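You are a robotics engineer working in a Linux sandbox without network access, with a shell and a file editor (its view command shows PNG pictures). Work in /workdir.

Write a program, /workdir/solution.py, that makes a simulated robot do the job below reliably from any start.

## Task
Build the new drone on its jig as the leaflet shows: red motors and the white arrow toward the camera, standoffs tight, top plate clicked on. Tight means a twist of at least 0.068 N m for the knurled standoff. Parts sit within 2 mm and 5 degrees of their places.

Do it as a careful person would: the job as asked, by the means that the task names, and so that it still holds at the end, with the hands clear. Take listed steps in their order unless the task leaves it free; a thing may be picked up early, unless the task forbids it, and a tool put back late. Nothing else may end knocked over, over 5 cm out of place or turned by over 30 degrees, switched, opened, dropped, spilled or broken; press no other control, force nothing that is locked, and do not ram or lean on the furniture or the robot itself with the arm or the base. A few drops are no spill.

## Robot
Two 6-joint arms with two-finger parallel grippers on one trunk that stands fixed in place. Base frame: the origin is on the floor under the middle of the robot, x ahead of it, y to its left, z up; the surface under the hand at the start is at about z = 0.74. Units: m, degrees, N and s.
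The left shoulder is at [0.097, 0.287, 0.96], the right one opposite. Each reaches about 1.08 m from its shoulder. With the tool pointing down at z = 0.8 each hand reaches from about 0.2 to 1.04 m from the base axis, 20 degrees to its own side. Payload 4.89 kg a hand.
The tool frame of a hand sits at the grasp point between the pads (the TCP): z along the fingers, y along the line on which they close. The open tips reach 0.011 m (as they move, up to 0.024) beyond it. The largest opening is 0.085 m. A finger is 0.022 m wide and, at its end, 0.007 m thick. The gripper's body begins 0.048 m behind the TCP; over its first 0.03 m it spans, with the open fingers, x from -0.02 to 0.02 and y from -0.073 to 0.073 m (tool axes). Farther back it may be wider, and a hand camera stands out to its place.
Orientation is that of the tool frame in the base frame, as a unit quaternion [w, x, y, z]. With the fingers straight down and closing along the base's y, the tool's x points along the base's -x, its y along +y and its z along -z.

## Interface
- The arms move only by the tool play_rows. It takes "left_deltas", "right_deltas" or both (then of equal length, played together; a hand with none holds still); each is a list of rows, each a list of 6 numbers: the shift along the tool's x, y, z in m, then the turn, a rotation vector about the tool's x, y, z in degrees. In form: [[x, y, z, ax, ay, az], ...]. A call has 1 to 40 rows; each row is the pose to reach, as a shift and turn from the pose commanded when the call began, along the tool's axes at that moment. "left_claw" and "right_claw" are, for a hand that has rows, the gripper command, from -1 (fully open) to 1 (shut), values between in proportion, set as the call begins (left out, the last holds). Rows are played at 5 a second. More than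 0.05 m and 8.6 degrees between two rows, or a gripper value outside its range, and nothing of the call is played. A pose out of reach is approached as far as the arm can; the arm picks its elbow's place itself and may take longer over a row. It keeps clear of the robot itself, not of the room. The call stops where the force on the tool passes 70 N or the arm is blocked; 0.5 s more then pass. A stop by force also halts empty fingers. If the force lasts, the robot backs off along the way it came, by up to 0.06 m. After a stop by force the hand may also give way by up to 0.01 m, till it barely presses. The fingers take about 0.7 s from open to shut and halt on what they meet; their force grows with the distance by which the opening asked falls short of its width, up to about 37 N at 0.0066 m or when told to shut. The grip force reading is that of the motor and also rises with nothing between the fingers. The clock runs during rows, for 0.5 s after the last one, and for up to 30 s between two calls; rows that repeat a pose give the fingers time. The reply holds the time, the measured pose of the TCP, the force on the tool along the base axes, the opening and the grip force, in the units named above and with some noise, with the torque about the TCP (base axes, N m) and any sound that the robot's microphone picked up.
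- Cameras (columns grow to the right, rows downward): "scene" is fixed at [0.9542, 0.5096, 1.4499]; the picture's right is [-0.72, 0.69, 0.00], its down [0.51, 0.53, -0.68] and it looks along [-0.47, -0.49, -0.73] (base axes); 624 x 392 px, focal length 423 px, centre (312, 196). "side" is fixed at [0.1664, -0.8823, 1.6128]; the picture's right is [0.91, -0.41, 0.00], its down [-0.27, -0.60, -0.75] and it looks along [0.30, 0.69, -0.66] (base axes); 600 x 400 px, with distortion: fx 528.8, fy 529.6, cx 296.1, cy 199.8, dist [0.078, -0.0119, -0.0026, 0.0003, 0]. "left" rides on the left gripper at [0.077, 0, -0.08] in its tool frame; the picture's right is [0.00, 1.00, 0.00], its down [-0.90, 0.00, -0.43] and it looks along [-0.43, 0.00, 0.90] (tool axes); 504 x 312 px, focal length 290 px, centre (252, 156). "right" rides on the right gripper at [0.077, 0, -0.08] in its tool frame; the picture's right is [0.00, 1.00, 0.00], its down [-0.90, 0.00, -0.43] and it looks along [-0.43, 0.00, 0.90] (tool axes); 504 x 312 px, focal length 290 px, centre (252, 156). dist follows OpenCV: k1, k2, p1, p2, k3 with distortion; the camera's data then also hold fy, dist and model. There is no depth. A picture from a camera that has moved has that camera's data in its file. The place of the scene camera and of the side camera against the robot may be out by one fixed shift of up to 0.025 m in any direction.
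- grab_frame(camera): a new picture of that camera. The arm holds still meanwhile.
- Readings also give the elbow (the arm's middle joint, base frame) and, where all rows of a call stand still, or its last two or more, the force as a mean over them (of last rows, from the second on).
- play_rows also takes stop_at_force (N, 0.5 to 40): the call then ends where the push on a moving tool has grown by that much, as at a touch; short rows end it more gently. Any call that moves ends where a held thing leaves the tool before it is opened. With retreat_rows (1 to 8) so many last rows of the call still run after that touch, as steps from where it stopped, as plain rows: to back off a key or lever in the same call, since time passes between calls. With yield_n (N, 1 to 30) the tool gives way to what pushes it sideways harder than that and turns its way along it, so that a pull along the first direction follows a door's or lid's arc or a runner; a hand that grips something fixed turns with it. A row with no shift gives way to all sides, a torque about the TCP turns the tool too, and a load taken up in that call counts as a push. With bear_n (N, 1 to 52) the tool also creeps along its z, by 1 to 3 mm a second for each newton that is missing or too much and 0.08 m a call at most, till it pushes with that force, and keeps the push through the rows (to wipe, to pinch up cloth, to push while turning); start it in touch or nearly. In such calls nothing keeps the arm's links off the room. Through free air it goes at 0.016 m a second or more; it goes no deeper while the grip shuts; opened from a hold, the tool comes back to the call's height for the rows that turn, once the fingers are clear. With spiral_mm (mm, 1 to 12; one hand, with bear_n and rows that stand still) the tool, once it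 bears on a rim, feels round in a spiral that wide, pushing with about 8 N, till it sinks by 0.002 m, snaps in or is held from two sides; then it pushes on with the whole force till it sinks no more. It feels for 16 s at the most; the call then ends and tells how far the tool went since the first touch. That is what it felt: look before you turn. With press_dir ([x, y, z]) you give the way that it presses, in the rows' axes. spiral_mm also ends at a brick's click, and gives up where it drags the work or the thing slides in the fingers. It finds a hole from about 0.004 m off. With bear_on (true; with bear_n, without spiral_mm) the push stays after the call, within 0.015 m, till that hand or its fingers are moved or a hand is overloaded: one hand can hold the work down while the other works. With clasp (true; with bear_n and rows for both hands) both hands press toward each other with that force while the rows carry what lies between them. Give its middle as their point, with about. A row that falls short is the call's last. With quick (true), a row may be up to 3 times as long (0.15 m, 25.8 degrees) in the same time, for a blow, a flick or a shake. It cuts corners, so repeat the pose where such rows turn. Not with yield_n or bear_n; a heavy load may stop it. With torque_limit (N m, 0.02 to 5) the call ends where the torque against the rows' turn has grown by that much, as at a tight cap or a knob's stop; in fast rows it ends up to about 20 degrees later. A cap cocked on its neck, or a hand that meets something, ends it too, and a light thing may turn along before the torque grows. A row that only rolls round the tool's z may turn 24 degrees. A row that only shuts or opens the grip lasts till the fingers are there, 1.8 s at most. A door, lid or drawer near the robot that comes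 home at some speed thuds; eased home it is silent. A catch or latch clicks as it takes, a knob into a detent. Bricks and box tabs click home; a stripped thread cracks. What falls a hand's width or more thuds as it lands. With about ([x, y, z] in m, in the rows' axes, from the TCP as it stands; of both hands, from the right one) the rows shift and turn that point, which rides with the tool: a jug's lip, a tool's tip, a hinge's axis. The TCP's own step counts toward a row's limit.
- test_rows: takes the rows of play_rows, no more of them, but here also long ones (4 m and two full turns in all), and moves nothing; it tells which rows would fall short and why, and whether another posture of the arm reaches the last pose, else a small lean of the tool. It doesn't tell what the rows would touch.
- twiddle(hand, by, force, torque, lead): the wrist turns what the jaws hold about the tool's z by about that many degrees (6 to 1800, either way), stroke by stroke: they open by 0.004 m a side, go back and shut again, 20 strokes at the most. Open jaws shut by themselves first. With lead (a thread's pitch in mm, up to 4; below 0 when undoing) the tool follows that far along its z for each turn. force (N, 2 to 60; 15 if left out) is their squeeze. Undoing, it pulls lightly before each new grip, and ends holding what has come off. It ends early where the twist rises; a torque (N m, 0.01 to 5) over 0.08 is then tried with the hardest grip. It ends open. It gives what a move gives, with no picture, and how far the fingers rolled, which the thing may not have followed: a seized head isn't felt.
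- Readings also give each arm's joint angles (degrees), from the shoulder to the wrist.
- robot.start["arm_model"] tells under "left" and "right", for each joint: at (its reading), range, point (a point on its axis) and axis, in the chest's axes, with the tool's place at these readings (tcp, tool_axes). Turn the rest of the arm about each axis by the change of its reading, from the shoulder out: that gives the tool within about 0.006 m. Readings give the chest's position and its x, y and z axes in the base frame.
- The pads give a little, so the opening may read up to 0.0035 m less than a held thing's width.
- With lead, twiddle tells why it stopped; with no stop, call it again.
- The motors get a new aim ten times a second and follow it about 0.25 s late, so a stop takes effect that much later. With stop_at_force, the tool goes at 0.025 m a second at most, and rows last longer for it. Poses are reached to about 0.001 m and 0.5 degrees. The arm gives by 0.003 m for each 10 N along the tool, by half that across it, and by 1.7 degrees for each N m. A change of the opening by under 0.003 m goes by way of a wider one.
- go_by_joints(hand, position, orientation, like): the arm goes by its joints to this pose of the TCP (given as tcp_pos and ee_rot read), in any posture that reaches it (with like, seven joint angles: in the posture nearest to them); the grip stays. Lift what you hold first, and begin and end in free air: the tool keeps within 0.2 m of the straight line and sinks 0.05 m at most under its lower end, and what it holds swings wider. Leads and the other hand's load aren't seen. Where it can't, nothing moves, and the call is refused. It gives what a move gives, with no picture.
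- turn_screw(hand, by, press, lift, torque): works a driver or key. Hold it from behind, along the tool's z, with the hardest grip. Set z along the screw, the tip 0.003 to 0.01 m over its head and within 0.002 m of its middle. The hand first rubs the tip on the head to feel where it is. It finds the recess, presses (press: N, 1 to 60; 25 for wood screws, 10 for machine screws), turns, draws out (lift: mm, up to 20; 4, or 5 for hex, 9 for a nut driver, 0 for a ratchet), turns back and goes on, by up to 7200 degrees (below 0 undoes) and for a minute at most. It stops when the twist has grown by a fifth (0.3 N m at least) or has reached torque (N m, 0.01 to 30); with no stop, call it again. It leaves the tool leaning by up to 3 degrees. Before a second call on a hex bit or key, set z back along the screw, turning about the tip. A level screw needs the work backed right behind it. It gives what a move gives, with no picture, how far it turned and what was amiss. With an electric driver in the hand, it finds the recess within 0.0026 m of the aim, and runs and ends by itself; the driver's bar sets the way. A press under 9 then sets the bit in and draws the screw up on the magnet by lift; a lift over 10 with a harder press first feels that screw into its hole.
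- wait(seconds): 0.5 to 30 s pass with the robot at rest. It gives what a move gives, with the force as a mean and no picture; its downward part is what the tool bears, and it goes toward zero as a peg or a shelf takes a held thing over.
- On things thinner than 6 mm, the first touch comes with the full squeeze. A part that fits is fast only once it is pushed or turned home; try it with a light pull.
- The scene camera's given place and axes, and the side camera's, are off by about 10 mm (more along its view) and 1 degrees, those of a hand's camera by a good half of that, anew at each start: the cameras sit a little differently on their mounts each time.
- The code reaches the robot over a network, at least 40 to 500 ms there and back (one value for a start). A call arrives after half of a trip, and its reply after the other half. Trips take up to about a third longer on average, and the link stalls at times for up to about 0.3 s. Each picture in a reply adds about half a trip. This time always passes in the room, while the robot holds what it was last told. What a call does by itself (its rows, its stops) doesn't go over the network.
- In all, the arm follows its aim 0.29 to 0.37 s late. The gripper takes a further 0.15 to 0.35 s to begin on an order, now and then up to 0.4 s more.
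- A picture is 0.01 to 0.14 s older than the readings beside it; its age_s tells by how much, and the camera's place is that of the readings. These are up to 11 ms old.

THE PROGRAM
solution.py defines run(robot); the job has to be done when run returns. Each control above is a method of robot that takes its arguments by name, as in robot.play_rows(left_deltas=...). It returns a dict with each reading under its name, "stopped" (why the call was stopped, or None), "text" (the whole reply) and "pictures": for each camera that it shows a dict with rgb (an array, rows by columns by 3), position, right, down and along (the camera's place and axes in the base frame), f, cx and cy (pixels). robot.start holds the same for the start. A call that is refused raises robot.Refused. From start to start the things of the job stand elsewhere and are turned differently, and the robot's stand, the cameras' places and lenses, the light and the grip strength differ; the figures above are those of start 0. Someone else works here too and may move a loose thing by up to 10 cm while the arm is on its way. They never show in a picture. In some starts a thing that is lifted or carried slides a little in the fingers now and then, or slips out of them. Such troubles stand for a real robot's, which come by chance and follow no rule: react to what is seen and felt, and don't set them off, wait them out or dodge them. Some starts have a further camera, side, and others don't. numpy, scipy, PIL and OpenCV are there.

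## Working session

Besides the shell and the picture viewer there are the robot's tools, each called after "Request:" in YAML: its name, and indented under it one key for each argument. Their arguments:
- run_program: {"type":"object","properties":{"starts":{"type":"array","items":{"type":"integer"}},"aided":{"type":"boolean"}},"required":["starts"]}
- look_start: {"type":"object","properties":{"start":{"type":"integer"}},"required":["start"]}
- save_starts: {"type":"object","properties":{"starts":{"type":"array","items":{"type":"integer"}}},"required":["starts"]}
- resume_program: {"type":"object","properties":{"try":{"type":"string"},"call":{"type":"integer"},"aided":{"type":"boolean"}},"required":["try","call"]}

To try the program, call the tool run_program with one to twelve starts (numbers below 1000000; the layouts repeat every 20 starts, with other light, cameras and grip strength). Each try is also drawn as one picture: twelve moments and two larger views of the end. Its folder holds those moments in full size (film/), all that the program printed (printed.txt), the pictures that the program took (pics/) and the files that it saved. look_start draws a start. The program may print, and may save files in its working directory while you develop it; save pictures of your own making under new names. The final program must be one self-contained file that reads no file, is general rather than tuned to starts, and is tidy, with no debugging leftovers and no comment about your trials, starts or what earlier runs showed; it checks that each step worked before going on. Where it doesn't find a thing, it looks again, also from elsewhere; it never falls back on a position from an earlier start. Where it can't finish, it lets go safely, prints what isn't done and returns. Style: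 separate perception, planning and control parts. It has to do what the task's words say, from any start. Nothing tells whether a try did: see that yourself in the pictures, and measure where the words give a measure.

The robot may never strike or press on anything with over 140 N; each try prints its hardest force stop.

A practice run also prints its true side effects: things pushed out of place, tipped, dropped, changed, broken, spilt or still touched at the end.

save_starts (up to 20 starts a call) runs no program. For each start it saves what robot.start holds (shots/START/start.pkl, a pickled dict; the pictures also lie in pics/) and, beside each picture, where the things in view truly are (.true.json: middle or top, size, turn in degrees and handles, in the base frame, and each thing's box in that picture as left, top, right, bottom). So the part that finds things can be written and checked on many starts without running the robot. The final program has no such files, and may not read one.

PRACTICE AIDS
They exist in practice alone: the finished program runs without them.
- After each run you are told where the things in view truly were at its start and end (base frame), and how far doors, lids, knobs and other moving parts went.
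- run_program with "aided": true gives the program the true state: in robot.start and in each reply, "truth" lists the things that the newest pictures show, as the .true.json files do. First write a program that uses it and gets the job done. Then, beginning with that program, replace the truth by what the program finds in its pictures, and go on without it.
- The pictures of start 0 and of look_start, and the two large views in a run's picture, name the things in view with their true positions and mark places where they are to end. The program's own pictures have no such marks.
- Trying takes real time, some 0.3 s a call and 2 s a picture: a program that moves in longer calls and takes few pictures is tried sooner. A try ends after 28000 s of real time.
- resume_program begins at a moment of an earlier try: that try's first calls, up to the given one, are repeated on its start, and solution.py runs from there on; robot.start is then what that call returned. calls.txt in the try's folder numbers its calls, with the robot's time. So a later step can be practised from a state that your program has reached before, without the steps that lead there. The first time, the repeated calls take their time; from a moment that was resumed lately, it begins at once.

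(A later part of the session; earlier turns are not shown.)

```bash
cd /workdir; cat src/e_job.py
```

```text
# ======================================================================================
# The job
# ======================================================================================
PARKS = {"left": frame((400, 520, 1050)) @ DOWN, "right": frame((400, -520, 1050)) @ DOWN}
# Views as (x, y, z) from the jig, distance, yaw and slant.
ROUND_THE_JIG = [((0, 0, 15), 240, yaw, slant) for yaw, slant in ((-70, 40), (0, 0), (0, 50), (80, 40), (160, 20))]
SWEEPS = {"right": [((x, -215, 0), 310, 0, 15) for x in (-200, -70, 60)] + [((170, -200, 0), 330, 0, 25), ((230, -130, 40), 380, 0, 50),
          ((230, 0, 40), 380, 0, 50), ((150, 20, 0), 330, 0, 25), ((-70, 20, 0), 310, 0, 15), ((-200, 20, 0), 310, 0, 15)],
          "left": [((x, 260, 0), 310, 0, 15) for x in (-200, -70, 60)] + [((170, 260, 0), 330, 0, 25), ((230, 330, 40), 380, 0, 50),
          ((230, 200, 40), 380, 0, 50)]}

NUDGES = np.array([(0, 0), (0, 0), (0.8, 0), (-0.8, 0), (0, 0.8), (0, -0.8)])


class Job:
    def __init__(self, robot):
        self.link = Link(robot)
        self.hands = {side: Hand(self.link, side) for side in ("right", "left")}
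        self.scene = None

    def use(self, side):
        """The hand of this side, with the other one out of its way."""
        for hand in self.hands.values():
            if hand.side != side and gap(hand.pose, PARKS[hand.side])[0] > 20:
                hand.travel([raised(hand.pose, max(0, 1000 - hand.pose[2, 3])), PARKS[hand.side]])
        return self.hands[side]

    def locate_jig(self):
        hand = self.use("right")
        for x, y in ((600, -50), (620, 60), (600, -150), (520, 0), (700, -50), (500, -150)):
            hand.travel([looking_at((x, y, TABLE), 440, 0, 15)], settle=2)
            jig = find_jig(hand.view())
            if jig is not None:
                return jig
        raise Trouble("the jig was not found")

    def survey(self):
        jig, views = self.locate_jig(), {}
        for side, mirror in (("right", 1), ("left", -1)):
            hand, views[side] = self.use(side), []
            for place, distance, yaw, slant in SWEEPS[side] + ROUND_THE_JIG:
                pose = looking_at(apply(jig, place), distance, yaw * mirror, slant)
                if hand.arm.solve(pose, 5) is not None:
                    hand.travel([pose], settle=2)
                    views[side].append(hand.view())
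        everything = views["right"] + views["left"]
        jig = calibrate(jig, [view for view in everything if len(visible_edges(JIG, jig, view)[0]) > 200])
        for own in views.values():
            balance_colours(jig, own)
        self.scene = Scene(jig, everything)
        self.scene.add_found(KINDS, everything)

    def route(self, hand, goal, opening):
        return plan_route(hand.arm, hand.pose, goal, max(opening or 0, hand.width), hand.load, self.scene)

    def go(self, hand, goal, opening=None):
        """Takes the hand, with what it holds, to a pose by a free way."""
        route = self.route(hand, goal, opening)
        if route is None:
            raise Trouble("there is no free way for the hand")
        hand.travel(route, opening, settle=1)

    # ---------------------------------------------------------------------------- looking
    def view_from(self, hand, poses):
        """The view from the first of these poses that is safe to take, as a list of one or none."""
        scene = self.scene
        for pose in poses:
            if reaches(hand.arm, pose, scene, 3) and room(pose, 85, scene.things(), scene.table + 45) > 9:
                route = self.route(hand, pose, 85)
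                if route:
                    hand.travel(route, 85, settle=1)
                    return [hand.view()]
        return []

    def close_views(self, hand, tool):
        views = []
        for x, y in ((-15, -50), (-15, 50), (0, 0)):
            views += self.view_from(hand, (tool @ frame((x, y * share, -back)) for back in (50, 75, 110, 150) for share in (1, 0.5)))
        if not views:
            raise Trouble("the hand cannot get a close look")
        return views

    def inspect(self, move):
        """Looks closely at a part that is about to be taken. Returns whether it is still there."""
        move.thing.trouble[move.grip] += 1
        views = self.close_views(self.use(move.hand.side), move.thing.pose @ move.grip.pose)
        move.thing.trouble[move.grip] -= 1
        return self.scene.measure(move.thing, views)

    def tell_ends(self, hand, standoff):
        """Finds the dark bore of a lying standoff and makes that end its bottom. Returns whether it could."""
        brightness = []
        for end, outward in ((0, -1), (2 * STANDOFF.middle[2], 1)):
            yaw = np.degrees(np.arctan2(*(-outward * standoff.pose[1::-1, 2])))
            poses = (looking_at(apply(standoff.pose, (0, 0, end)), distance, yaw + turn, slant)
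                     for distance, slant in ((165, 45), (200, 38)) for turn in (0, 25, -25))
            brightness += [end_brightness(standoff.pose, end, view, self.scene.things(standoff)) for view in self.view_from(hand, poses)]
        if len(brightness) < 2 or None in brightness or min(brightness) > 0.75 * max(brightness):
            return False
        if brightness[1] < brightness[0]:
            standoff.pose = other_way_round(standoff.pose)
        return True

    def search(self, shape):
        """Looks for a missing part: round the place where it was last seen, then on the jig, then everywhere."""
        scene, near = self.scene, self.scene.last_seen.pop(shape, None)
        rounds = [(side, SWEEPS[side]) for side in SWEEPS] + [("right", ROUND_THE_JIG)]
        if near is not None:
            x, y, _ = apply(inverse(scene.jig), near)
            side = "left" if near[1] > 0 else "right"
            rounds = [(side, [((x + dx, y + dy, 0), 280, 0, slant) for dx, dy, slant in ((-30, -60, 5), (-30, 60, 5), (40, 0, 30))]),
                      (side, [((x, y, 0), 240, yaw, 35) for yaw in (-90, 0, 90, 160)])] + rounds[::-1]
        wanted, views = scene.missing(shape), []
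        for side, sights in rounds:
            hand = self.use(side)
            for place, distance, yaw, slant in sights:
                views += self.view_from(hand, (looking_at(apply(scene.jig, place), distance + more, yaw, slant) for more in (0, 60)))
            scene.add_found([shape], views)
            if scene.missing(shape) < wanted:
                return

    # --------------------------------------------------------------------------- handling
    def take(self, move):
        """Closes the fingers on a part, and checks by their opening and by a picture that they have it."""
        scene, hand, thing, grip = self.scene, self.use(move.hand.side), move.thing, move.grip
        ground = support_height(thing.middle, scene.fixed, scene.table)
        if tilt_of(thing.pose) < 2 and abs(thing.pose[2, 3] - ground) < 2.2:
            thing.pose = level(thing.pose, ground)
        tool, opening = thing.pose @ grip.pose, grip.openings[0]
        thing.trouble[grip] += 1
        self.go(hand, tool @ frame((0, 0, -50)), opening)
        hand.travel([tool @ frame((0, 0, -21))], step=10)
        hand.settle(tool @ frame((0, 0, -21)), within=0.8)
        if hand.feel(tool[:3, 3] - hand.pose[:3, 3], 4, 3) and gap(hand.pose, tool)[0] > 4:
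            raise Trouble(f"the fingers met something on their way to the {thing.shape.name}")
        hand.settle(tool, within=0.6, tries=4)
        hand.hold(0)
        load = Load(thing.shape, inverse(hand.pose) @ thing.pose, hand.view(), grip.width)
        if abs(hand.width - grip.width) > 3.5 or load.score < 0.3:
            hand.hold(opening)
            raise Trouble(f"the fingers missed the {thing.shape.name}")
        scene.loose.remove(thing)
        hand.load = load

    def carry(self, hand, goal):
        """Lifts the held part and takes it to a pose well over the goal."""
        hand.travel([raised(hand.pose, 35)], step=10)
        self.go(hand, raised(goal, 45) @ inverse(hand.load.pose))

    def watch_load(self, hand):
        if not hand.holds:
            raise Trouble(f"the {hand.load.shape.name} has left the fingers")
        hand.load.follow(hand.view())

    def let_go(self, hand, pose):
        """Counts the held part as loose again, at this pose."""
        thing, hand.load = Thing(hand.load.shape, pose), None
        self.scene.loose.append(thing)
        return thing

    def withdraw(self, hand, opening):
        hand.hold(opening)
        hand.travel([raised(hand.pose, 40)], step=10)

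    def put_down(self, hand, place):
        self.carry(hand, place)
        self.watch_load(hand)
        hand.travel([raised(place, 14) @ inverse(hand.load.pose)], step=10)
        hand.settle(raised(place, 14) @ inverse(hand.load.pose), within=1.5)
        if not hand.feel(-UP * 22, 2.5, 1.5):
            raise Trouble(f"the {hand.load.shape.name} did not come to rest")
        self.let_go(hand, place if tilt_of(place) > 45 else level(place, self.scene.table))
        self.withdraw(hand, hand.width + SPREAD)

    def shift(self, thing, goals):
        """Sets a part down elsewhere, where it is out of the way and handy. Returns False if there is no way to."""
        scene, hands = self.scene, list(self.hands.values())
        move = plan_shift(scene, hands, thing, goals)
        if move is None:
            return False
        if self.inspect(move):
            move = plan_shift(scene, hands, thing, goals, lies(thing) and self.tell_ends(move.hand, thing))
            if move:
                self.take(move)
                self.put_down(move.hand, move.goal)
        return True

    def seat(self, hand, step, goal):
        """Lowers the held part onto its place by feel; where it does not go in, lifts it and tries a little aside."""
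        aim = apply(goal, step.key)

        def miss():
            return apply(hand.pose @ hand.load.pose, step.key) - aim

        for nudge in NUDGES:
            self.watch_load(hand)
            hover = shifted(goal, (*nudge, step.entry + 2)) @ inverse(hand.load.pose)
            hand.travel([hover], step=10)
            hand.settle(hover, apply(hand.load.pose, step.key))
            touched = hand.feel(-UP * (step.entry + 8), 2)
            if touched and miss()[2] > step.home:
                hand.press(step.push, np.r_[nudge - miss()[:2], 0])
            if touched and miss()[2] > step.home and step.push > 4:
                hand.press(step.push, spiral_mm=2)
            if touched and hand.holds and -3 < miss()[2] < step.home and np.hypot(*miss()[:2]) < 2.2:
                return
            hand.travel([raised(hand.pose, step.entry + 6 - miss()[2])], step=6)
        raise Trouble(f"the {step.shape.name} does not go into its place")

    def check(self, hand, step, part):
        """Looks at a part that has been put in. Returns whether it sits in its place."""
        middle = (part.middle + self.scene.jig[:3, 3] * (1, 1, 0) + UP * part.middle[2]) / 2
        yaws = yaw_of(hand.pose) + np.array([0, 30, -30])
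        tools = [frame(middle + UP * 15, yaw + 180) @ DOWN for yaw in yaws]
        views = self.close_views(hand, next((tool for tool in tools if reaches(hand.arm, tool, self.scene, 12)), tools[0]))
        self.scene.track_frame(views)
        if not self.scene.measure(part, views):
            return False
        aside, high, angle = step.error(self.scene, part.pose)
        return aside < 1.9 and abs(high) < 2.2 and angle < 3.5

    def build_in(self, step, move):
        """Takes the part, puts it in its place, fastens it and checks it. Returns whether all is well."""
        hand, (aside, high, angle) = move.hand, step.error(self.scene, move.thing.pose)
        self.take(move)
        self.link.sounds.clear()
        if aside > 1.9 or abs(high) > step.home or angle > 3.5:
            self.carry(hand, move.goal)
            self.seat(hand, step, move.goal)
        if step.shape is TOP:
            hand.press(15)
            if not any("snap" in sound for sound in self.link.sounds):
                raise Trouble("the top plate has not clicked")
        part = self.let_go(hand, move.goal)
        if step.shape is STANDOFF:
            hand.tighten()
        self.withdraw(hand, move.grip.openings[1])
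        if not self.check(hand, step, part):
            return False
        self.scene.loose.remove(part)
        self.scene.built.append(part)
        return True

    def recover(self):
        """Brings the hands up clear of the work, and empty."""
        scene = self.scene
        for hand in self.hands.values():
            if hand.load and not hand.holds:
                scene.last_seen[hand.load.shape], hand.load = hand.pose[:3, 3], None
            if not hand.load and hand.reading("gripper_force") > 5:
                hand.hold(hand.width + SPREAD)
            rise = scene.table + 95 - lowest(hand_things(hand.pose, hand.width))
            if rise > 0:
                hand.travel([raised(hand.pose, rise)], step=10)
            if hand.load:
                held = Thing(hand.load.shape, hand.pose @ hand.load.pose)
                for place in free_places(scene, held, *((90, 4.9) if lies(held) else (0, 0))):
                    tool = place @ inverse(hand.load.pose)
                    if reaches(hand.arm, tool, scene) and room(tool, hand.width + SPREAD, scene.things(), scene.table - 3) > 5:
                        self.put_down(hand, place)
                        break

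    # -------------------------------------------------------------------------- the steps
    def advance(self, step):
        """Does the next thing that a step needs. Returns whether the step is done."""
        scene, hands, goals = self.scene, list(self.hands.values()), step.goals(self.scene)
        parts = [thing for thing in scene.loose if thing.shape is step.shape]
        for shape in [shape for shape in scene.last_seen if scene.missing(shape) > 0] or [step.shape] * (not parts):
            self.search(shape)
            return False
        if any(self.shift(thing, [None]) for thing in scene.loose if thing not in parts and scene.over_the_jig(thing)):
            return False
        standing = [part for part in parts if not lies(part)]
        move = best_move(scene, hands, standing, GRIPS[step.shape], goals)
        if move is None:
            for thing in (in_the_way(scene, hands, standing, goals) if standing else []) + parts:
                if self.shift(thing, goals if thing in parts else [None]):
                    return False
            raise Trouble(f"there is no way to grip the {step.shape.name}")
        if self.inspect(move):
            move = best_move(scene, [move.hand], [move.thing], [move.grip], step.goals(scene))
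            return bool(move) and self.build_in(step, move)
        return False

    def carry_out(self, step):
        """Works at a step till it is done. Returns False if it cannot be."""
        troubled = False
        for _ in range(20):
            try:
                if troubled:
                    self.recover()
                    troubled = False
                if self.advance(step):
                    return True
            except Trouble as trouble:
                print(f"Trying again: {trouble}.")
                troubled = True
        return False

    def finish(self):
        """Puts down whatever is still held, and takes the hands away."""
        if self.scene:
            self.recover()
        for side in self.hands:
            self.use(side)


def run(robot):
    job, steps = Job(robot), list(STEPS)
    try:
        job.survey()
        while steps and job.carry_out(steps[0]):
            steps.pop(0)
        job.finish()
    except Trouble as trouble:
        print(f"Stopped: {trouble}.")
    print("Not built in: " + ", ".join(step.shape.name for step in steps) if steps else "The drone is built.")
```

```bash
cd /workdir; cat src/d_control.py
```

```text
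# ======================================================================================
# Control
# ======================================================================================
TWIST, THREAD_PITCH = 0.1, 0.5


class Trouble(Exception):
    """A step did not go as planned."""


class Link:
    """The robot's calls, the newest readings, and the sounds heard."""

    def __init__(self, robot):
        self.robot, self.readings, self.sounds = robot, robot.start, []

    def call(self, name, **arguments):
        try:
            reply = getattr(self.robot, name)(**arguments)
        except self.robot.Refused as refusal:
            raise Trouble(f"{name} was refused: {refusal}")
        if "time" in reply:
            self.readings = reply
        self.sounds += [line for line in reply["text"].splitlines() if line.startswith("heard")]
        return reply


class Hand:
    """One arm with its gripper and camera."""

    def __init__(self, link, side):
        self.link, self.side = link, side
        self.arm = Kinematics(link.readings["arm_model"][side], link.readings, self.pose)
        self.mount = Mount()
        self.load = None

    def reading(self, name):
        return np.array(self.link.readings[f"{self.side}_{name}"], float)

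    @property
    def pose(self):
        pose = frame(self.reading("tcp_pos") * 1000)
        pose[:3, :3] = Rotation.from_quat(np.roll(self.reading("ee_rot"), -1)).as_matrix()
        return pose

    @property
    def width(self):
        return float(self.reading("width")) * 1000

    @property
    def holds(self):
        return self.load is not None and self.width > self.load.width * 0.6

    def play(self, poses, opening=None, **options):
        """Leads the tool through the poses. Returns the reply of the last call made."""
        if opening is not None:
            options[f"{self.side}_claw"] = claw_command(opening)
        start = self.pose
        while True:
            steps = [inverse(start) @ pose for pose in poses[:40]]
            turns = [turn_of(step) for step in steps]
            count = next((k for k, turn in enumerate(turns) if np.linalg.norm(turn) > 165), len(steps))
            rows = [[*(step[:3, 3] / 1000), *turn] for step, turn in zip(steps[:count], turns)]
            reply = self.link.call("play_rows", **{f"{self.side}_deltas": np.round(rows, 6).tolist()}, **options)
            start, poses = poses[count - 1], poses[count:]
            if reply["stopped"] or not poses:
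                return reply

    def travel(self, waypoints, opening=None, settle=0, step=45):
        """Goes through free air along straight lines, turning the way that the wrist's range allows."""
        poses = self.arm.path([self.pose] + list(waypoints), step)
        reply = self.play(poses + poses[-1:] * settle, opening)
        if reply["stopped"] or gap(self.pose, poses[-1])[0] > 14:
            raise Trouble(f"the {self.side} hand stopped on its way: {reply['stopped'] or 'out of reach'}")

    def settle(self, goal, point=(0, 0, 0), within=0.5, tries=6):
        """Corrects the tool's pose by its readings till a point that rides with it is at its goal. Returns the miss."""
        for attempt in range(tries + 1):
            miss = apply(goal, point) - apply(self.pose, point)
            turn = turn_of(goal @ inverse(self.pose))
            if attempt == tries or (np.linalg.norm(miss * (1, 1, 0.6)) < within + 0.08 * attempt and np.linalg.norm(turn) < 0.7):
                return miss
            pose = turned_about(self.pose, apply(self.pose, point), turn * (np.linalg.norm(turn) > 0.55))
            self.play([shifted(pose, miss * (1.0 if np.linalg.norm(miss) > 1.5 else 0.65))])

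    def feel(self, shift, force=3.0, step=1.0, **options):
        """Moves slowly by a shift (base axes) till it meets something. Returns whether it did."""
        count = max(1, int(np.ceil(np.linalg.norm(shift) / step)))
        poses = [shifted(self.pose, np.multiply(shift, k / count)) for k in range(1, count + 1)]
        return bool(self.play(poses, stop_at_force=force, **options)["stopped"])

    def hold(self, opening=None, rows=2, **options):
        return self.play([self.pose] * rows, opening, **options)

    def press(self, force, shift=(0, 0, 0), **options):
        """Bears down with a force, while it moves sideways by a shift."""
        down = -UP @ self.pose[:3, :3]
        poses = [shifted(self.pose, np.multiply(shift, share)) for share in (0.5, 1, 1, 1)]
        self.play(poses, bear_n=force, press_dir=down.tolist(), **options)

    def tighten(self):
        """Screws down the standoff between the fingers till the twist is reached twice running. Returns the angle turned."""
        turned = 0
        while turned < 3600:
            reply = self.link.call("twiddle", hand=self.side, by=1800, force=15, torque=TWIST, lead=THREAD_PITCH)
            rolled, stop = abs(reply["fingers rolled"]), reply["stopped"] or ""
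            turned += max(rolled, 20)
            if "torque asked for" in stop and rolled < 15:
                return turned
            if "on nothing" in stop:
                raise Trouble("the standoff has left the fingers")
        raise Trouble("the standoff does not get tight")

    def view(self):
        picture = self.link.call("grab_frame", camera=self.side)["pictures"][self.side]
        return View(picture, self.pose, self.mount, self.width)


def claw_command(opening):
    return float(np.clip(1 - opening / 42.5, -1, 1))
```

```bash
cd /workdir; cat src/c_plan.py
```

```text
SPREAD = 9.0


class Grip:
    """A way to hold a shape: where the finger tips are on it, the tool's yaw and pitch, and the width there.

    The fingers come down at the first of the openings, and let go at the second.
    """

    def __init__(self, tips, yaw, width, pitch=0.0, cost=0.0, release=SPREAD):
        self.pose = frame(tips, yaw, pitch) @ DOWN @ frame((0, 0, -tip_reach(width)))
        self.tips, self.yaw, self.width, self.cost = np.array(tips, float), yaw, width, cost
        self.openings = width + SPREAD, width + release


def variants(grips, slide):
    """The grips, and for cramped places the same with the fingers slid aside or leaning."""
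    return grips + [Grip(grip.tips + apply(frame(yaw=grip.yaw), offset), grip.yaw, grip.width, pitch, grip.cost + cost)
                    for grip in grips for side in (-1, 1)
                    for offset, pitch, cost in (((side * slide, 0, 0), 0, 2), ((0, 0, 3.5), side * 20, 3))]


def slanted_grip(yaw, slant):
    """Takes a lying standoff with the corner of the pads, so that the hand can also stand it up."""
    corner = np.array([3.7, 0, 4 + 22 * np.sin(np.radians(slant))])
    return Grip(corner - apply(frame(pitch=-slant), (11, 0, 0)), yaw, 9.9, slant if yaw else -slant)


# The grips with which a part is built in leave its holes in sight of the camera. The others only serve to shift it.
ARM_GRIPS = [Grip((MOTOR - 5, 0, 8), 0, 27.6), Grip((MOTOR - 5, 0, 12), 0, 27.6, cost=0.5)]
GRIPS = {BOTTOM: [Grip((-56.5, 0, 9.5), 180, 21.8)], RED_ARM: ARM_GRIPS, BLUE_ARM: ARM_GRIPS,
         CLAMP_PLATE: [Grip((0, 0, 7.5), yaw, 31.1, release=4) for yaw in range(45, 360, 90)],
         STANDOFF: [Grip((0, 0, 14.5), yaw, 9.9) for yaw in range(0, 360, 20)],
         CONTROLLER: [Grip((0, 0, 2.5), yaw, 28) for yaw in range(0, 360, 90)],
         TOP: [Grip((0, 0, 11), yaw, 24) for yaw in (0, 180)]}
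ARM_SHIFTING_GRIPS = variants([Grip((MOTOR, 0, 11), yaw, 27.6) for yaw in range(0, 360, 30)], 6)
SHIFTING_GRIPS = {BOTTOM: variants(GRIPS[BOTTOM] + [Grip((-56.5, 0, 9.5), 0, 21.8, cost=1)], 8),
                  RED_ARM: ARM_SHIFTING_GRIPS, BLUE_ARM: ARM_SHIFTING_GRIPS, CLAMP_PLATE: variants(GRIPS[CLAMP_PLATE], 6),
                  STANDOFF: variants(GRIPS[STANDOFF], 7), CONTROLLER: variants(GRIPS[CONTROLLER], 12),
                  TOP: variants(GRIPS[TOP] + [Grip((0, 0, 11), yaw, 30, cost=1) for yaw in (90, 270)], 10)}
RAISING_GRIPS = [slanted_grip(0, 40), slanted_grip(180, 57)]
LYING_GRIPS = [Grip((3.4, 0, z), yaw, 9.9, 90 if yaw else -90, abs(z - 12) / 8) for z in (12, 6, 18, 0, 24) for yaw in (0, 180)]


class Step:
    """A step of the leaflet.

    The part goes to a place given in the frame of the plate that carries it, turned by any multiple
    of period. key is the point of it that has to be aimed, and entry the height from which
    that point can meet something. It is home at less than home over the place, under this push.
    """

    def __init__(self, shape, base, place, period, entry, push, key=(0, 0, 0), home=1.5):
        self.shape, self.base, self.place, self.period = shape, base, place, period
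        self.entry, self.push, self.key, self.home = entry, push, np.array(key, float), home

    def goals(self, scene):
        base = next((thing.pose for thing in scene.built if thing.shape is self.base), scene.jig)
        origin = level(base, scene.table)
        return [origin @ self.place @ frame(yaw=yaw) for yaw in range(0, 360, self.period)]

    def error(self, scene, pose):
        """How far a part at this pose is from its place: sideways and upward at its key point, and by what angle."""
        goal = min(self.goals(scene), key=lambda goal: gap(goal, pose)[1])
        miss = apply(pose, self.key) - apply(goal, self.key)
        return np.hypot(*miss[:2]), miss[2], tilt_of(pose) if self.shape is STANDOFF else gap(goal, pose)[1]


STEPS = ([Step(BOTTOM, JIG, frame((0, 0, 24)), 360, 8, 4)]
         + [Step(shape, BOTTOM, frame((0, 0, 27), yaw), 360, 15, 3, key=(STUD_HOLE, 0, 0), home=2.5)
            for shape, yaw in ((RED_ARM, 135), (RED_ARM, -135), (BLUE_ARM, 45), (BLUE_ARM, -45))]
         + [Step(CLAMP_PLATE, BOTTOM, frame((0, 0, 31)), 90, 11, 5)]
         + [Step(STANDOFF, BOTTOM, frame((sx * STUD, sy * STUD, 33.5)), 20, 10, 5, home=4.2) for sx, sy in CORNERS]
         + [Step(CONTROLLER, CLAMP_PLATE, frame((0, 0, 35.5)), 360, 12, 5), Step(TOP, BOTTOM, frame((0, 0, 51.5)), 180, 8, 6)])


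def distance_between(one, two):
    """The least distance between two things; only roughly where it is more than 25."""
    far = np.linalg.norm(one.middle - two.middle) - one.shape.radius - two.shape.radius
    least = max(far, 25)
    for a, b in ((one, two), (two, one)) if far < 25 else ():
        points = apply(inverse(b.pose) @ a.pose, a.shape.skin)
        points = points[b.shape.bounds.distance(points) < least]
        if len(points):
            least = min(least, b.shape.distance(points).min())
    return least


def hand_things(tool, opening):
    return [Thing(finger_shape(round(opening)), tool), Thing(WRIST, tool)]


def clearance(moving, things):
    return min(distance_between(a, b) for a in moving for b in things)


def lowest(things):
    return min(apply(thing.pose, thing.shape.skin)[:, 2].min() for thing in things)


def room(tool, opening, things, table):
    """How near the hand comes to the things on its way down to this pose. The wrist needs more than the fingers."""
    fingers, wrist = hand_things(tool, opening)
    if lowest([fingers]) < table + 0.3 or lowest([wrist]) < table + 10:
        return -1.0
    return min(min(clearance([fingers], things), clearance([wrist], things) - 8)
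               for back in (0, 20, 45) for fingers, wrist in [hand_things(tool @ frame((0, 0, -back)), opening)])


def reaches(arm, tool, scene, margin=8):
    """Whether the arm gets to the pose with its joints clear of the table and the things."""
    joints = arm.solve(tool, margin)
    if joints is None:
        return False
    points = arm.forward(joints)[1][2:5]
    return points[:, 2].min() > scene.table + 110 and all(thing.distance(points).min() > 90 for thing in scene.fixed)


Move = collections.namedtuple("Move", "hand thing grip goal")


def best_move(scene, hands, things, grips, goals, ignore=()):
    """The best way to take one of the things to one of the goals (or just to grip it, with a goal of None), or None."""
    known = {}

    def once(function, pose, *key):
        key = (np.round(pose, 1).tobytes(), *key)
        if key not in known:
            known[key] = function()
        return known[key]

    def tools(move):
        return [pose @ move.grip.pose for pose in (move.thing.pose, move.goal) if pose is not None]

    def effort(move):
        yaws = [yaw_of(DOWN)] + [yaw_of(tool) for tool in tools(move)]
        across = abs(move.thing.middle[1] - move.hand.arm.points[0, 1])
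        return move.grip.cost + np.abs(wrap(np.diff(yaws))) @ (1 / 120, 1 / 200)[:len(yaws) - 1] + across / 300 + move.thing.trouble[move.grip]

    def space(move):
        others = scene.things(move.thing, *ignore)
        for tool in tools(move):
            if not once(lambda: all(reaches(move.hand.arm, raised(tool, z), scene) for z in (0, 50)), tool, move.hand):
                return -1.0
        return min(once(lambda: room(tool, opening, others, scene.table), tool, move.thing)
                   for tool, opening in zip(tools(move), move.grip.openings))

    best, best_space = None, 1.0
    moves = [move for move in map(Move._make, itertools.product(hands, things, grips, goals)) if move.thing.trouble[move.grip] < 3]
    for move in sorted(moves, key=effort):
        if space(move) > best_space + 0.5:
            best, best_space = move, space(move)
            if best_space > 6:
                break
    return best


def free_places(scene, thing, lean, height):
    """Poses on the mat in which a thing, leaning by this angle, has plenty of space round it; the handiest first."""
    origin, cell = apply(scene.jig, (-400, -500, 0))[:2], 4.0

    def cells(points):
        return np.clip((points[..., :2] - origin) / cell, 0, 249).astype(int)

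    vacant = np.ones((250, 250), np.uint8)
    for other in scene.things(thing):
        vacant[tuple(cells(apply(other.pose, other.shape.skin)).T)] = 0
    field = cv2.distanceTransform(cv2.erode(vacant, np.ones((3, 3))), cv2.DIST_L2, 5) * cell
    spots = apply(scene.jig, [(x, y, height) for x in range(-200, 101, 15) for y in range(-270, 271, 15)])
    found = []
    for yaw in range(0, 360, 30):
        pose = frame(yaw=yaw, pitch=lean)
        pose = shifted(pose, -apply(pose, thing.shape.middle) * (1, 1, 0))
        outline = apply(pose, thing.shape.skin[::5])
        space = field[tuple(cells(spots[:, None] + outline).T)].min(0)
        inside = (np.abs(apply(inverse(scene.jig), spots[:, None] + outline)[..., :2] + (45, 0)) < (185, 295)).all((1, 2))
        way = np.linalg.norm(spots - thing.middle, axis=1) / 25 + abs(wrap(yaw - yaw_of(thing.pose))) / 60
        cost = np.where(inside & (space > 10), way - np.minimum(space, 36), np.inf)
        for _ in range(4):
            if np.isfinite(cost.min()):
                found.append((cost.min(), shifted(pose, spots[cost.argmin()])))
                cost[np.linalg.norm(spots - spots[cost.argmin()], axis=1) < 50] = np.inf
    return [pose for _, pose in sorted(found, key=lambda entry: entry[0])]


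def plan_shift(scene, hands, thing, goals, may_raise=False):
    """A move that puts the thing on a free place from which it can go on to one of the goals, or None.

    A lying standoff is stood up if it may be; else it is laid where that can be done whichever end is its top.
    """
    if lies(thing):
        ways = [(RAISING_GRIPS, 7, 0.6)] * may_raise + [(LYING_GRIPS, 90, 4.9)]
    else:
        ways = [(SHIFTING_GRIPS[thing.shape], 0, 0)]
    for grips, lean, height in ways:
        first = best_move(scene, hands, [thing], grips, [None])
        for place in free_places(scene, thing, lean, height) if first else ():
            move = best_move(scene, [first.hand], [thing], [first.grip], [place])
            if lean == 90:
                onward = [(pose, RAISING_GRIPS, [None]) for pose in (place, other_way_round(place))]
            else:
                onward = [(level(place), GRIPS[thing.shape], goals)]
            if move and all(best_move(scene, hands, [Thing(thing.shape, pose)], *rest, [thing]) for pose, *rest in onward):
                return move
    return None


def in_the_way(scene, hands, things, goals):
    """The loose things that keep the hands from taking one of the things to a goal."""
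    move = best_move(scene, hands, things, GRIPS[things[0].shape], goals, scene.loose)
    tools = [pose @ move.grip.pose for pose in (move.thing.pose, move.goal)] if move else []
    return [other for other in scene.loose
            if any(other is not move.thing and room(tool, move.grip.width + SPREAD, [other], scene.table) < 3 for tool in tools)]


def other_way_round(pose):
    """A standoff's pose with its ends changed."""
    return pose @ frame((0, 0, 2 * STANDOFF.middle[2]), roll=180)


def plan_route(arm, start, goal, opening, load, scene):
    """Waypoints from start to goal, as low as is safe, or None. load is what the hand holds, if anything."""
    def at(pose, z):
        return raised(pose, max(0.0, z - pose[2, 3]))

    def spare(pose):
        moving = hand_things(pose, opening) + ([Thing(load.shape, pose @ load.pose)] if load else [])
        return min(clearance(moving, things), lowest(moving) - scene.table - 36)

    things, hub, base = scene.things(), apply(scene.jig, (-80, 0, 0)), min(start[2, 3], goal[2, 3])
    for by_hub, z in itertools.product((False, True), base + np.array([0, 15, 30, 50, 80, 120, 180])):
        turning = [at(shifted(pose, np.r_[hub[:2] - pose[:2, 3], 0]), z) for pose in (start, goal)] if by_hub else []
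        waypoints = [at(start, z)] + turning + [at(goal, z)]
        if all(arm.solve(pose, -1) is not None for pose in waypoints):
            needed = min(12, spare(waypoints[0]) - 1, spare(waypoints[-1]) - 1)
            if needed > 6 and all(spare(pose) > needed for pose in arm.path(waypoints, 15)):
                return waypoints + [goal]
    return None
```

```bash
cd /workdir; cat src/a_geometry.py src/a_shapes.py
```

```text
"""Builds the drone on its jig, in the order that the leaflet shows.

The file has five parts: geometry and the shapes of the things, perception, planning,
control, and the job itself. Lengths are in millimetres and angles in degrees throughout;
only the Hand class and the pictures convert from and to the robot's metres.
"""
import collections
import copy
import functools
import itertools

import cv2
import numpy as np
from scipy.spatial.transform import Rotation

# ======================================================================================
# Geometry
# ======================================================================================
UP = np.array([0.0, 0.0, 1.0])


def unit(v):
    return v / np.maximum(np.linalg.norm(v, axis=-1, keepdims=True), 1e-9)


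def dot(a, b):
    return (a * b).sum(-1)


def wrap(angle):
    return (angle + 180.0) % 360.0 - 180.0


def frame(place=(0, 0, 0), yaw=0.0, pitch=0.0, roll=0.0):
    pose = np.eye(4)
    pose[:3, :3] = Rotation.from_euler("ZYX", [yaw, pitch, roll], degrees=True).as_matrix()
    pose[:3, 3] = place
    return pose


def screw(shift, turn):
    """The pose with this shift and this rotation vector."""
    pose = frame(shift)
    pose[:3, :3] = Rotation.from_rotvec(turn, degrees=True).as_matrix()
    return pose


def inverse(pose):
    return np.linalg.inv(pose)


def apply(pose, points):
    return np.asarray(points, float) @ pose[:3, :3].T + pose[:3, 3]


def shifted(pose, shift):
    return frame(shift) @ pose


def raised(pose, height):
    return shifted(pose, UP * height)


def turn_of(pose):
    return Rotation.from_matrix(pose[:3, :3]).as_rotvec(degrees=True)


def yaw_of(pose):
    return np.degrees(np.arctan2(pose[1, 0], pose[0, 0]))


def tilt_of(pose):
    return np.degrees(np.arccos(np.clip(pose[2, 2], -1, 1)))


def level(pose, z=None):
    return frame((*pose[:2, 3], pose[2, 3] if z is None else z), yaw_of(pose))


def gap(a, b):
    """Distance and angle between two poses."""
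    step = inverse(a) @ b
    return np.linalg.norm(step[:3, 3]), np.linalg.norm(turn_of(step))


def turned_about(pose, point, turn):
    """The pose turned by a rotation vector (base axes) about a point."""
    return frame(point) @ screw((0, 0, 0), turn) @ frame(-np.asarray(point, float)) @ pose


class Block:
    """An upright prism with rounded corners, of which all shapes are made.

    edges names the edges that pictures show well: t the top rim, b the bottom rim, v the
    upright ones, c creases too (not only outlines). tone is the colour of its top.
    """

    def __init__(self, x, y, length, width, z0, z1, r=0.0, yaw=0.0, bevel=0.0, edges="tbv", tone=None):
        self.pose = frame((x, y, 0), yaw)
        self.half = np.array([length, width]) / 2
        self.z0, self.z1, self.r, self.bevel, self.edges, self.tone = z0, z1, r, bevel, edges, tone

    def local(self, points):
        return (points - self.pose[:3, 3]) @ self.pose[:3, :3]

    def flat_distance(self, xy):
        q = np.abs(xy) - (self.half - self.r)
        return np.linalg.norm(np.maximum(q, 0), axis=-1) + np.minimum(q.max(-1), 0) - self.r

    def distance(self, points):
        p = self.local(points)
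        flat = self.flat_distance(p[..., :2])
        high = np.maximum(self.z0 - p[..., 2], p[..., 2] - self.z1)
        return np.hypot(np.maximum(flat, 0), np.maximum(high, 0)) + np.minimum(np.maximum(flat, high), 0)

    def hides(self, points, eye, margin):
        """Which of the lines from the points to the eye pass within the margin of the block."""
        p, ray = self.local(points), self.local(eye) - self.local(points)
        ray = np.where(np.abs(ray) < 1e-6, 1e-6, ray)
        a = (np.r_[-self.half, self.z0] - margin - p) / ray
        b = (np.r_[self.half, self.z1] + margin - p) / ray
        enter, leave = np.maximum(np.minimum(a, b).max(1), 0), np.minimum(np.maximum(a, b).min(1), 1)
        hit = enter < leave
        if self.r > 0 and hit.any():
            along = enter[hit, None] + (leave - enter)[hit, None] * np.linspace(0, 1, 7)
            passing = p[hit, None, :2] + along[..., None] * ray[hit, None, :2]
            hit[hit] = self.flat_distance(passing).min(1) < margin
        return hit

    def outline(self, spacing):
        """Points on the outline at z = 0 and its outward normals there."""
        points, normals = [], []
        core = self.half - self.r
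        for side in range(4):
            out = np.array([np.cos(side * np.pi / 2), np.sin(side * np.pi / 2), 0])
            along = np.cross(UP, out)
            depth, reach = core[side % 2], core[1 - side % 2]
            for share in spread(2 * reach, spacing):
                points.append(out * (depth + self.r) + along * reach * (2 * share - 1))
                normals.append(out)
            for share in spread(self.r * np.pi / 2, min(spacing, self.r) if self.r > 0.9 else spacing):
                normals.append(out * np.cos(share * np.pi / 2) + along * np.sin(share * np.pi / 2))
                points.append(out * depth + along * reach + normals[-1] * self.r)
        return apply(self.pose, points), np.array(normals) @ self.pose[:3, :3].T

    def skin(self, spacing):
        """Points all over the surface."""
        xs, ys, zs = (np.linspace(low, high, int((high - low) / spacing) + 2)
                      for low, high in zip([*-self.half, self.z0], [*self.half, self.z1]))
        grid = np.array(list(itertools.product(xs, ys)))
        core = np.clip(grid, self.r - self.half, self.half - self.r)
        rim = (self.flat_distance(grid) > -1e-6)[:, None]
        grid = np.where(rim & (self.r > 0), core + unit(grid - core) * self.r, grid)
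        layers = [np.c_[layer, np.full(len(layer), z)] for z in zs for layer in [grid if z in (zs[0], zs[-1]) else grid[rim[:, 0]]]]
        return apply(self.pose, np.vstack(layers))

    def edge_samples(self, spacing):
        """Rows of: core point, the two faces' normals, radius, crease flag, way to the twin rim."""
        points, normals = self.outline(spacing)
        crease, thick = "c" in self.edges, self.z1 - self.z0
        rows = []
        for p, n in zip(points, normals):
            if "t" in self.edges:
                rows.append([*(p - n * self.bevel + UP * (self.z1 - self.bevel)), *UP, *n, self.bevel, crease, -thick])
            if "b" in self.edges:
                rows.append([*(p + UP * self.z0), *-UP, *n, 0, False, thick])
        if "v" in self.edges:
            for (sx, sy), share in itertools.product(CORNERS, spread(thick - self.bevel, spacing)):
                core = apply(self.pose, [*((self.half - self.r) * (sx, sy)), self.z0 + share * (thick - self.bevel)])
                rows.append([*core, *self.pose[:3, 0] * sx, *self.pose[:3, 1] * sy, self.r, crease and self.r < 1, 0])
        return np.array(rows, float).reshape(-1, 12)


CORNERS = [(1, 1), (-1, 1), (-1, -1), (1, -1)]


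def spread(length, spacing):
    count = int(round(length / spacing + 0.013))
    return (np.arange(count) + 0.5) / max(count, 1)


def disc(x, y, diameter, z0, z1, **looks):
    return Block(x, y, diameter, diameter, z0, z1, r=diameter / 2, **looks)


def ring(x, y, diameter, z):
    """A round hole or mark in a level face."""
    angles = np.linspace(0, 2 * np.pi, int(np.clip(diameter * 3.3, 10, 20)), endpoint=False)
    out = np.c_[np.cos(angles), np.sin(angles), 0 * angles]
    return mark_rows(np.array([x, y, z]) + out * diameter / 2, out)


def painted(corners, z, spacing=1.0):
    """A polygon drawn on a level face."""
    corners = np.c_[corners, np.full(len(corners), z)]
    points, normals = [], []
    for a, b in zip(corners, np.roll(corners, -1, 0)):
        for share in spread(np.linalg.norm(b - a), spacing):
            points.append(a + (b - a) * share)
            normals.append(unit(np.cross(b - a, UP)))
    return mark_rows(np.array(points), np.array(normals))


def mark_rows(points, normals):
    return np.array([[*p, *UP, *n, 0, 2, 0] for p, n in zip(points, normals)], float)


class Shape:
    """A rigid thing: blocks, and the holes and marks on them."""

    def __init__(self, name, blocks, marks=(), spacing=1.5, skin_spacing=4):
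        self.name, self.blocks = name, blocks
        rows, owners = [], []
        for number, block in enumerate(blocks):
            own = block.edge_samples(spacing)
            on_edge = own[:, :3] + unit(own[:, 3:6] + own[:, 6:9]) * own[:, 9:10] + own[:, 6:9] * 0.7
            for other in blocks:
                if other is not block and len(own):
                    keep = other.distance(on_edge + own[:, 3:6] * -0.2) > 0.1
                    own, on_edge = own[keep], on_edge[keep]
            rows.append(own)
            owners += [number] * len(own)
        for number, mark in enumerate(marks):
            rows.append(mark)
            owners += [len(blocks) + number] * len(mark)
        self.rows, self.owner = np.vstack(rows), np.array(owners)
        self.skin = np.vstack([block.skin(skin_spacing) for block in blocks])
        low, high = self.skin.min(0), self.skin.max(0)
        self.middle, self.radius = (low + high) / 2, np.linalg.norm(high - low) / 2
        self.bounds = Block(*self.middle[:2], *(high - low)[:2] + 1, low[2], high[2])

    def distance(self, points):
        return np.min([block.distance(points) for block in self.blocks], axis=0)

    def hides(self, points, eye, margin):
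        hidden = self.bounds.hides(points, eye, margin)
        if hidden.any():
            hidden[hidden] = np.any([block.hides(points[hidden], eye, margin) for block in self.blocks], axis=0)
        return hidden

    def hides_own(self, points, owners, eye):
        hidden = np.zeros(len(points), bool)
        for number, block in enumerate(self.blocks):
            hidden |= block.hides(points, eye, -0.05) & (owners != number)
        return hidden

    def edges_from(self, eye):
        """All edge samples as seen from an eye: points, tangents, outward normals, shown or not."""
        core, face_a, face_b, radius, kind = (self.rows[:, s] for s in (np.s_[:3], np.s_[3:6], np.s_[6:9], np.s_[9:10], 10))
        points = core
        for _ in range(2):
            sight = unit(eye - points)
            a, b = dot(face_a, sight), dot(face_b, sight)
            outline = (a > 0) != (b > 0)
            out = unit(np.where(outline[:, None], face_a * np.abs(b)[:, None] + face_b * np.abs(a)[:, None], face_a + face_b))
            points = core + out * radius
        shown = np.where(kind == 2, a > 0.3, outline | ((kind == 1) & (a > 0) & (b > 0)))
        out = np.where((outline & (kind != 2))[:, None], out, face_b)
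        return points, np.cross(face_a, face_b), out, shown


class Thing:
    """A shape at a pose in the base frame. trouble counts, for each grip, how often it failed on this thing."""

    def __init__(self, shape, pose):
        self.shape, self.pose = shape, pose
        self.trouble = collections.Counter()

    @property
    def middle(self):
        return apply(self.pose, self.shape.middle)

    def distance(self, points):
        return self.shape.distance(apply(inverse(self.pose), points))


def support_height(point, things, table):
    """The height of the level surface under a point."""
    tops = [thing.pose[2, 3] + block.z1 for thing in things for block in thing.shape.blocks
            if block.flat_distance(block.local(apply(inverse(thing.pose), point))[:2]) < 0]
    return max(tops, default=table)


# ======================================================================================
# Shapes. A part's z = 0 is its underside. The jig's x points from the camera to the tail.
# ======================================================================================
TABLE, LEAFLET_WIDTH = 740.0, 420.0
STUD, POST, MOTOR, STUD_HOLE = 21.1, 10.0, 112.6, 29.9
BOARD_TOP, SEAT, PLATE, BAR, CLAMP = 7.9, 23.4, 2.6, 4.4, 2.6


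def jig_shape():
    blocks = [Block(0, 0, 207.3, 207.3, 0.2, BOARD_TOP, edges="tbvc"),
              Block(0, 0, 31.4, 31.4, BOARD_TOP, SEAT, edges="tbvc")]
    wall = dict(r=0.5, bevel=2.7, edges="t")
    for end, width in ((-1, 39.7), (1, 48.8)):
        blocks += [Block(end * 67.4, 0, 22.2, width, BOARD_TOP, SEAT, edges="tbvc"),
                   Block(end * 76.2, 0, 4.6, width, SEAT, 30.3, **wall)]
        blocks += [Block(end * 68.6, side * (width - 4.6) / 2, 19.8, 4.6, SEAT, 30.3, **wall) for side in (-1, 1)]
    for yaw in (45, 135, -135, -45):
        turn = frame(yaw=yaw)
        blocks.append(Block(*apply(turn, (110.1, 0, 0))[:2], 19.6, 41.3, BOARD_TOP, SEAT + PLATE, yaw=yaw, edges="tbvc"))
        blocks += [Block(*apply(turn, (111.8, side * 18.3, 0))[:2], 13.8, 4.6, SEAT + PLATE, 31.7, yaw=yaw, **wall) for side in (-1, 1)]
    return Shape("jig", blocks, [ring(sx * 20, sy * 96, 6.8, 8.1) for sx, sy in CORNERS], spacing=3)


def bottom_shape():
    blocks = [Block(0, 0, 56.2, 56.2, 0, PLATE, r=4.5), Block(-36.2, 0, 72.4, 26.2, 0, PLATE, r=2.5),
              Block(36.2, 0, 72.4, 36.2, 0, PLATE, r=2.5), Block(-56.5, 0, 17.2, 21.4, PLATE, 24.2, r=1.4, bevel=1.4),
              Block(58.2, 0.6, 8.2, 15.2, PLATE, 18, r=1.5), Block(-69, 0, 8, 13, 7, 20, edges="")]
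    blocks += [disc(sx * STUD, sy * STUD, 3.9, PLATE, 17.6, bevel=0.8, edges="tv") for sx, sy in CORNERS]
    blocks += [disc(sx * POST, sy * POST, 2.7, PLATE, 5.5, edges="") for sx, sy in CORNERS]
    return Shape("bottom plate", blocks)


def arm_shape(name):
    blocks = [Block(60.5, 0, 104.4, 13, 0, BAR, r=1.8), disc(MOTOR, 0, 28.7, 0, BAR),
              disc(MOTOR, 0, 27.6, BAR, 25, bevel=2.4, edges="tv"), disc(MOTOR, 0, 4.9, 25, 38.9, bevel=0.5, edges="tv"),
              Block(74.3, 0, 11.2, 13, BAR, 6.3, edges="t")]
    return Shape(name, blocks, [ring(13.9, 0, 3.0, BAR), ring(STUD_HOLE, 0, 4.6, BAR)])


def clamp_shape():
    blocks = [Block(0, 0, 56, 56, 0, CLAMP, r=4.3, edges="tc")]
    blocks += [disc(sx * POST, sy * POST, 5.3, CLAMP, 4.9) for sx, sy in CORNERS]
    blocks += [disc(sx * POST, sy * POST, 3.0, 4.9, 14.8, bevel=0.6, edges="tv") for sx, sy in CORNERS]
    return Shape("clamp plate", blocks, [ring(sx * STUD, sy * STUD, 4.85, CLAMP) for sx, sy in CORNERS])


def controller_shape():
    blocks = [Block(0, 0, 27.7, 27.7, 9.4, 10.9, r=2.1, edges="tc"), Block(0, 0, 27.7, 27.7, 0, 1.6, r=2.1, edges="b"),
              Block(0, 0, 26, 26, 1.6, 9.4, edges="")]
    arrow = [(-12.2, 0), (-1.7, -7.4), (-1.7, -2.65), (10.3, -2.65), (10.3, 2.65), (-1.7, 2.65), (-1.7, 7.4)]
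    return Shape("flight controller", blocks, [painted(arrow, 10.9)] + [ring(sx * POST, sy * POST, 3.8, 10.9) for sx, sy in CORNERS])


def top_shape():
    blocks = [Block(0, 0, 55.8, 55.8, 7.2, 9, r=5.2), Block(0, 0, 86, 29.9, 7.2, 9, r=3.5),
              Block(0, 0, 28.8, 23.2, 9, 23, r=1.4, bevel=1.4)]
    blocks += [disc(sx * STUD, sy * STUD, 14, 0.4, 7.2, edges="bv") for sx, sy in CORNERS]
    return Shape("top plate", blocks)


def tip_reach(width):
    """How far the finger tips reach beyond the TCP at this opening."""
    return np.sqrt(57.5 ** 2 - (width / 2 - 5.7) ** 2) - 33


@functools.cache
def finger_shape(width):
    tip, blocks = tip_reach(width), []
    for side in (-1, 1):
        blocks += [Block(0, side * (width / 2 + 3.75), 22, 7.5, tip - 38, tip, edges=""),
                   Block(0, side * (width / 2 + 10), 17, 7, tip - 38, tip - 5, edges=""),
                   Block(0, side * (width / 2 + 14), 39, 34, tip - 60, tip - 37, edges="")]
    return Shape("fingers", blocks)


NOMINAL_MOUNT = frame((77, 0, -80), pitch=-25.5) @ frame(yaw=90)
JIG, BOTTOM, CLAMP_PLATE, CONTROLLER, TOP = jig_shape(), bottom_shape(), clamp_shape(), controller_shape(), top_shape()
RED_ARM, BLUE_ARM = arm_shape("red motor arm"), arm_shape("blue motor arm")
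STANDOFF = Shape("standoff", [disc(0, 0, 9.8, 0, 23.6, bevel=1.4)], spacing=1.0)
CAMERA_BOX = Shape("camera box", [Block(0, 0, 47.6, 47.6, 0, 20, edges="tbvc")], spacing=3)

# The holders that belong to the jig, in its frame.
HOLDERS = [Shape("rack", [Block(-175, 60, 27.5, 143.5, 0, 5.7, edges="tbvc")]
                 + [disc(-175, y, 3.5, 5.7, 14, edges="tv") for y in (6, 42, 78, 114)], spacing=3),
           Shape("stand", [Block(-110, 245, 123.8, 47.6, 0, 3, edges="tbvc")]
                 + [Block(x, 245, 11.6, 47.6, 3, 11.8, edges="tvc") for x in (-160, -60)], spacing=3),
           Shape("block", [Block(-160, -245, 31.4, 31.4, 0, 11.8, edges="tbvc")], spacing=3)]

# The gripper's body with its camera, and the wrist, in the tool's frame.
WRIST = Shape("wrist", [Block(0, 0, 40, 146, -78, -48, edges=""), disc(0, 0, 90, -200, -78, edges=""), disc(0, 0, 124, -330, -200, edges=""),
                        Block(-30, 0, 64, 60, -150, -58, edges=""), Block(69, 0, 74, 66, -115, -62, edges="")], skin_spacing=14)
```

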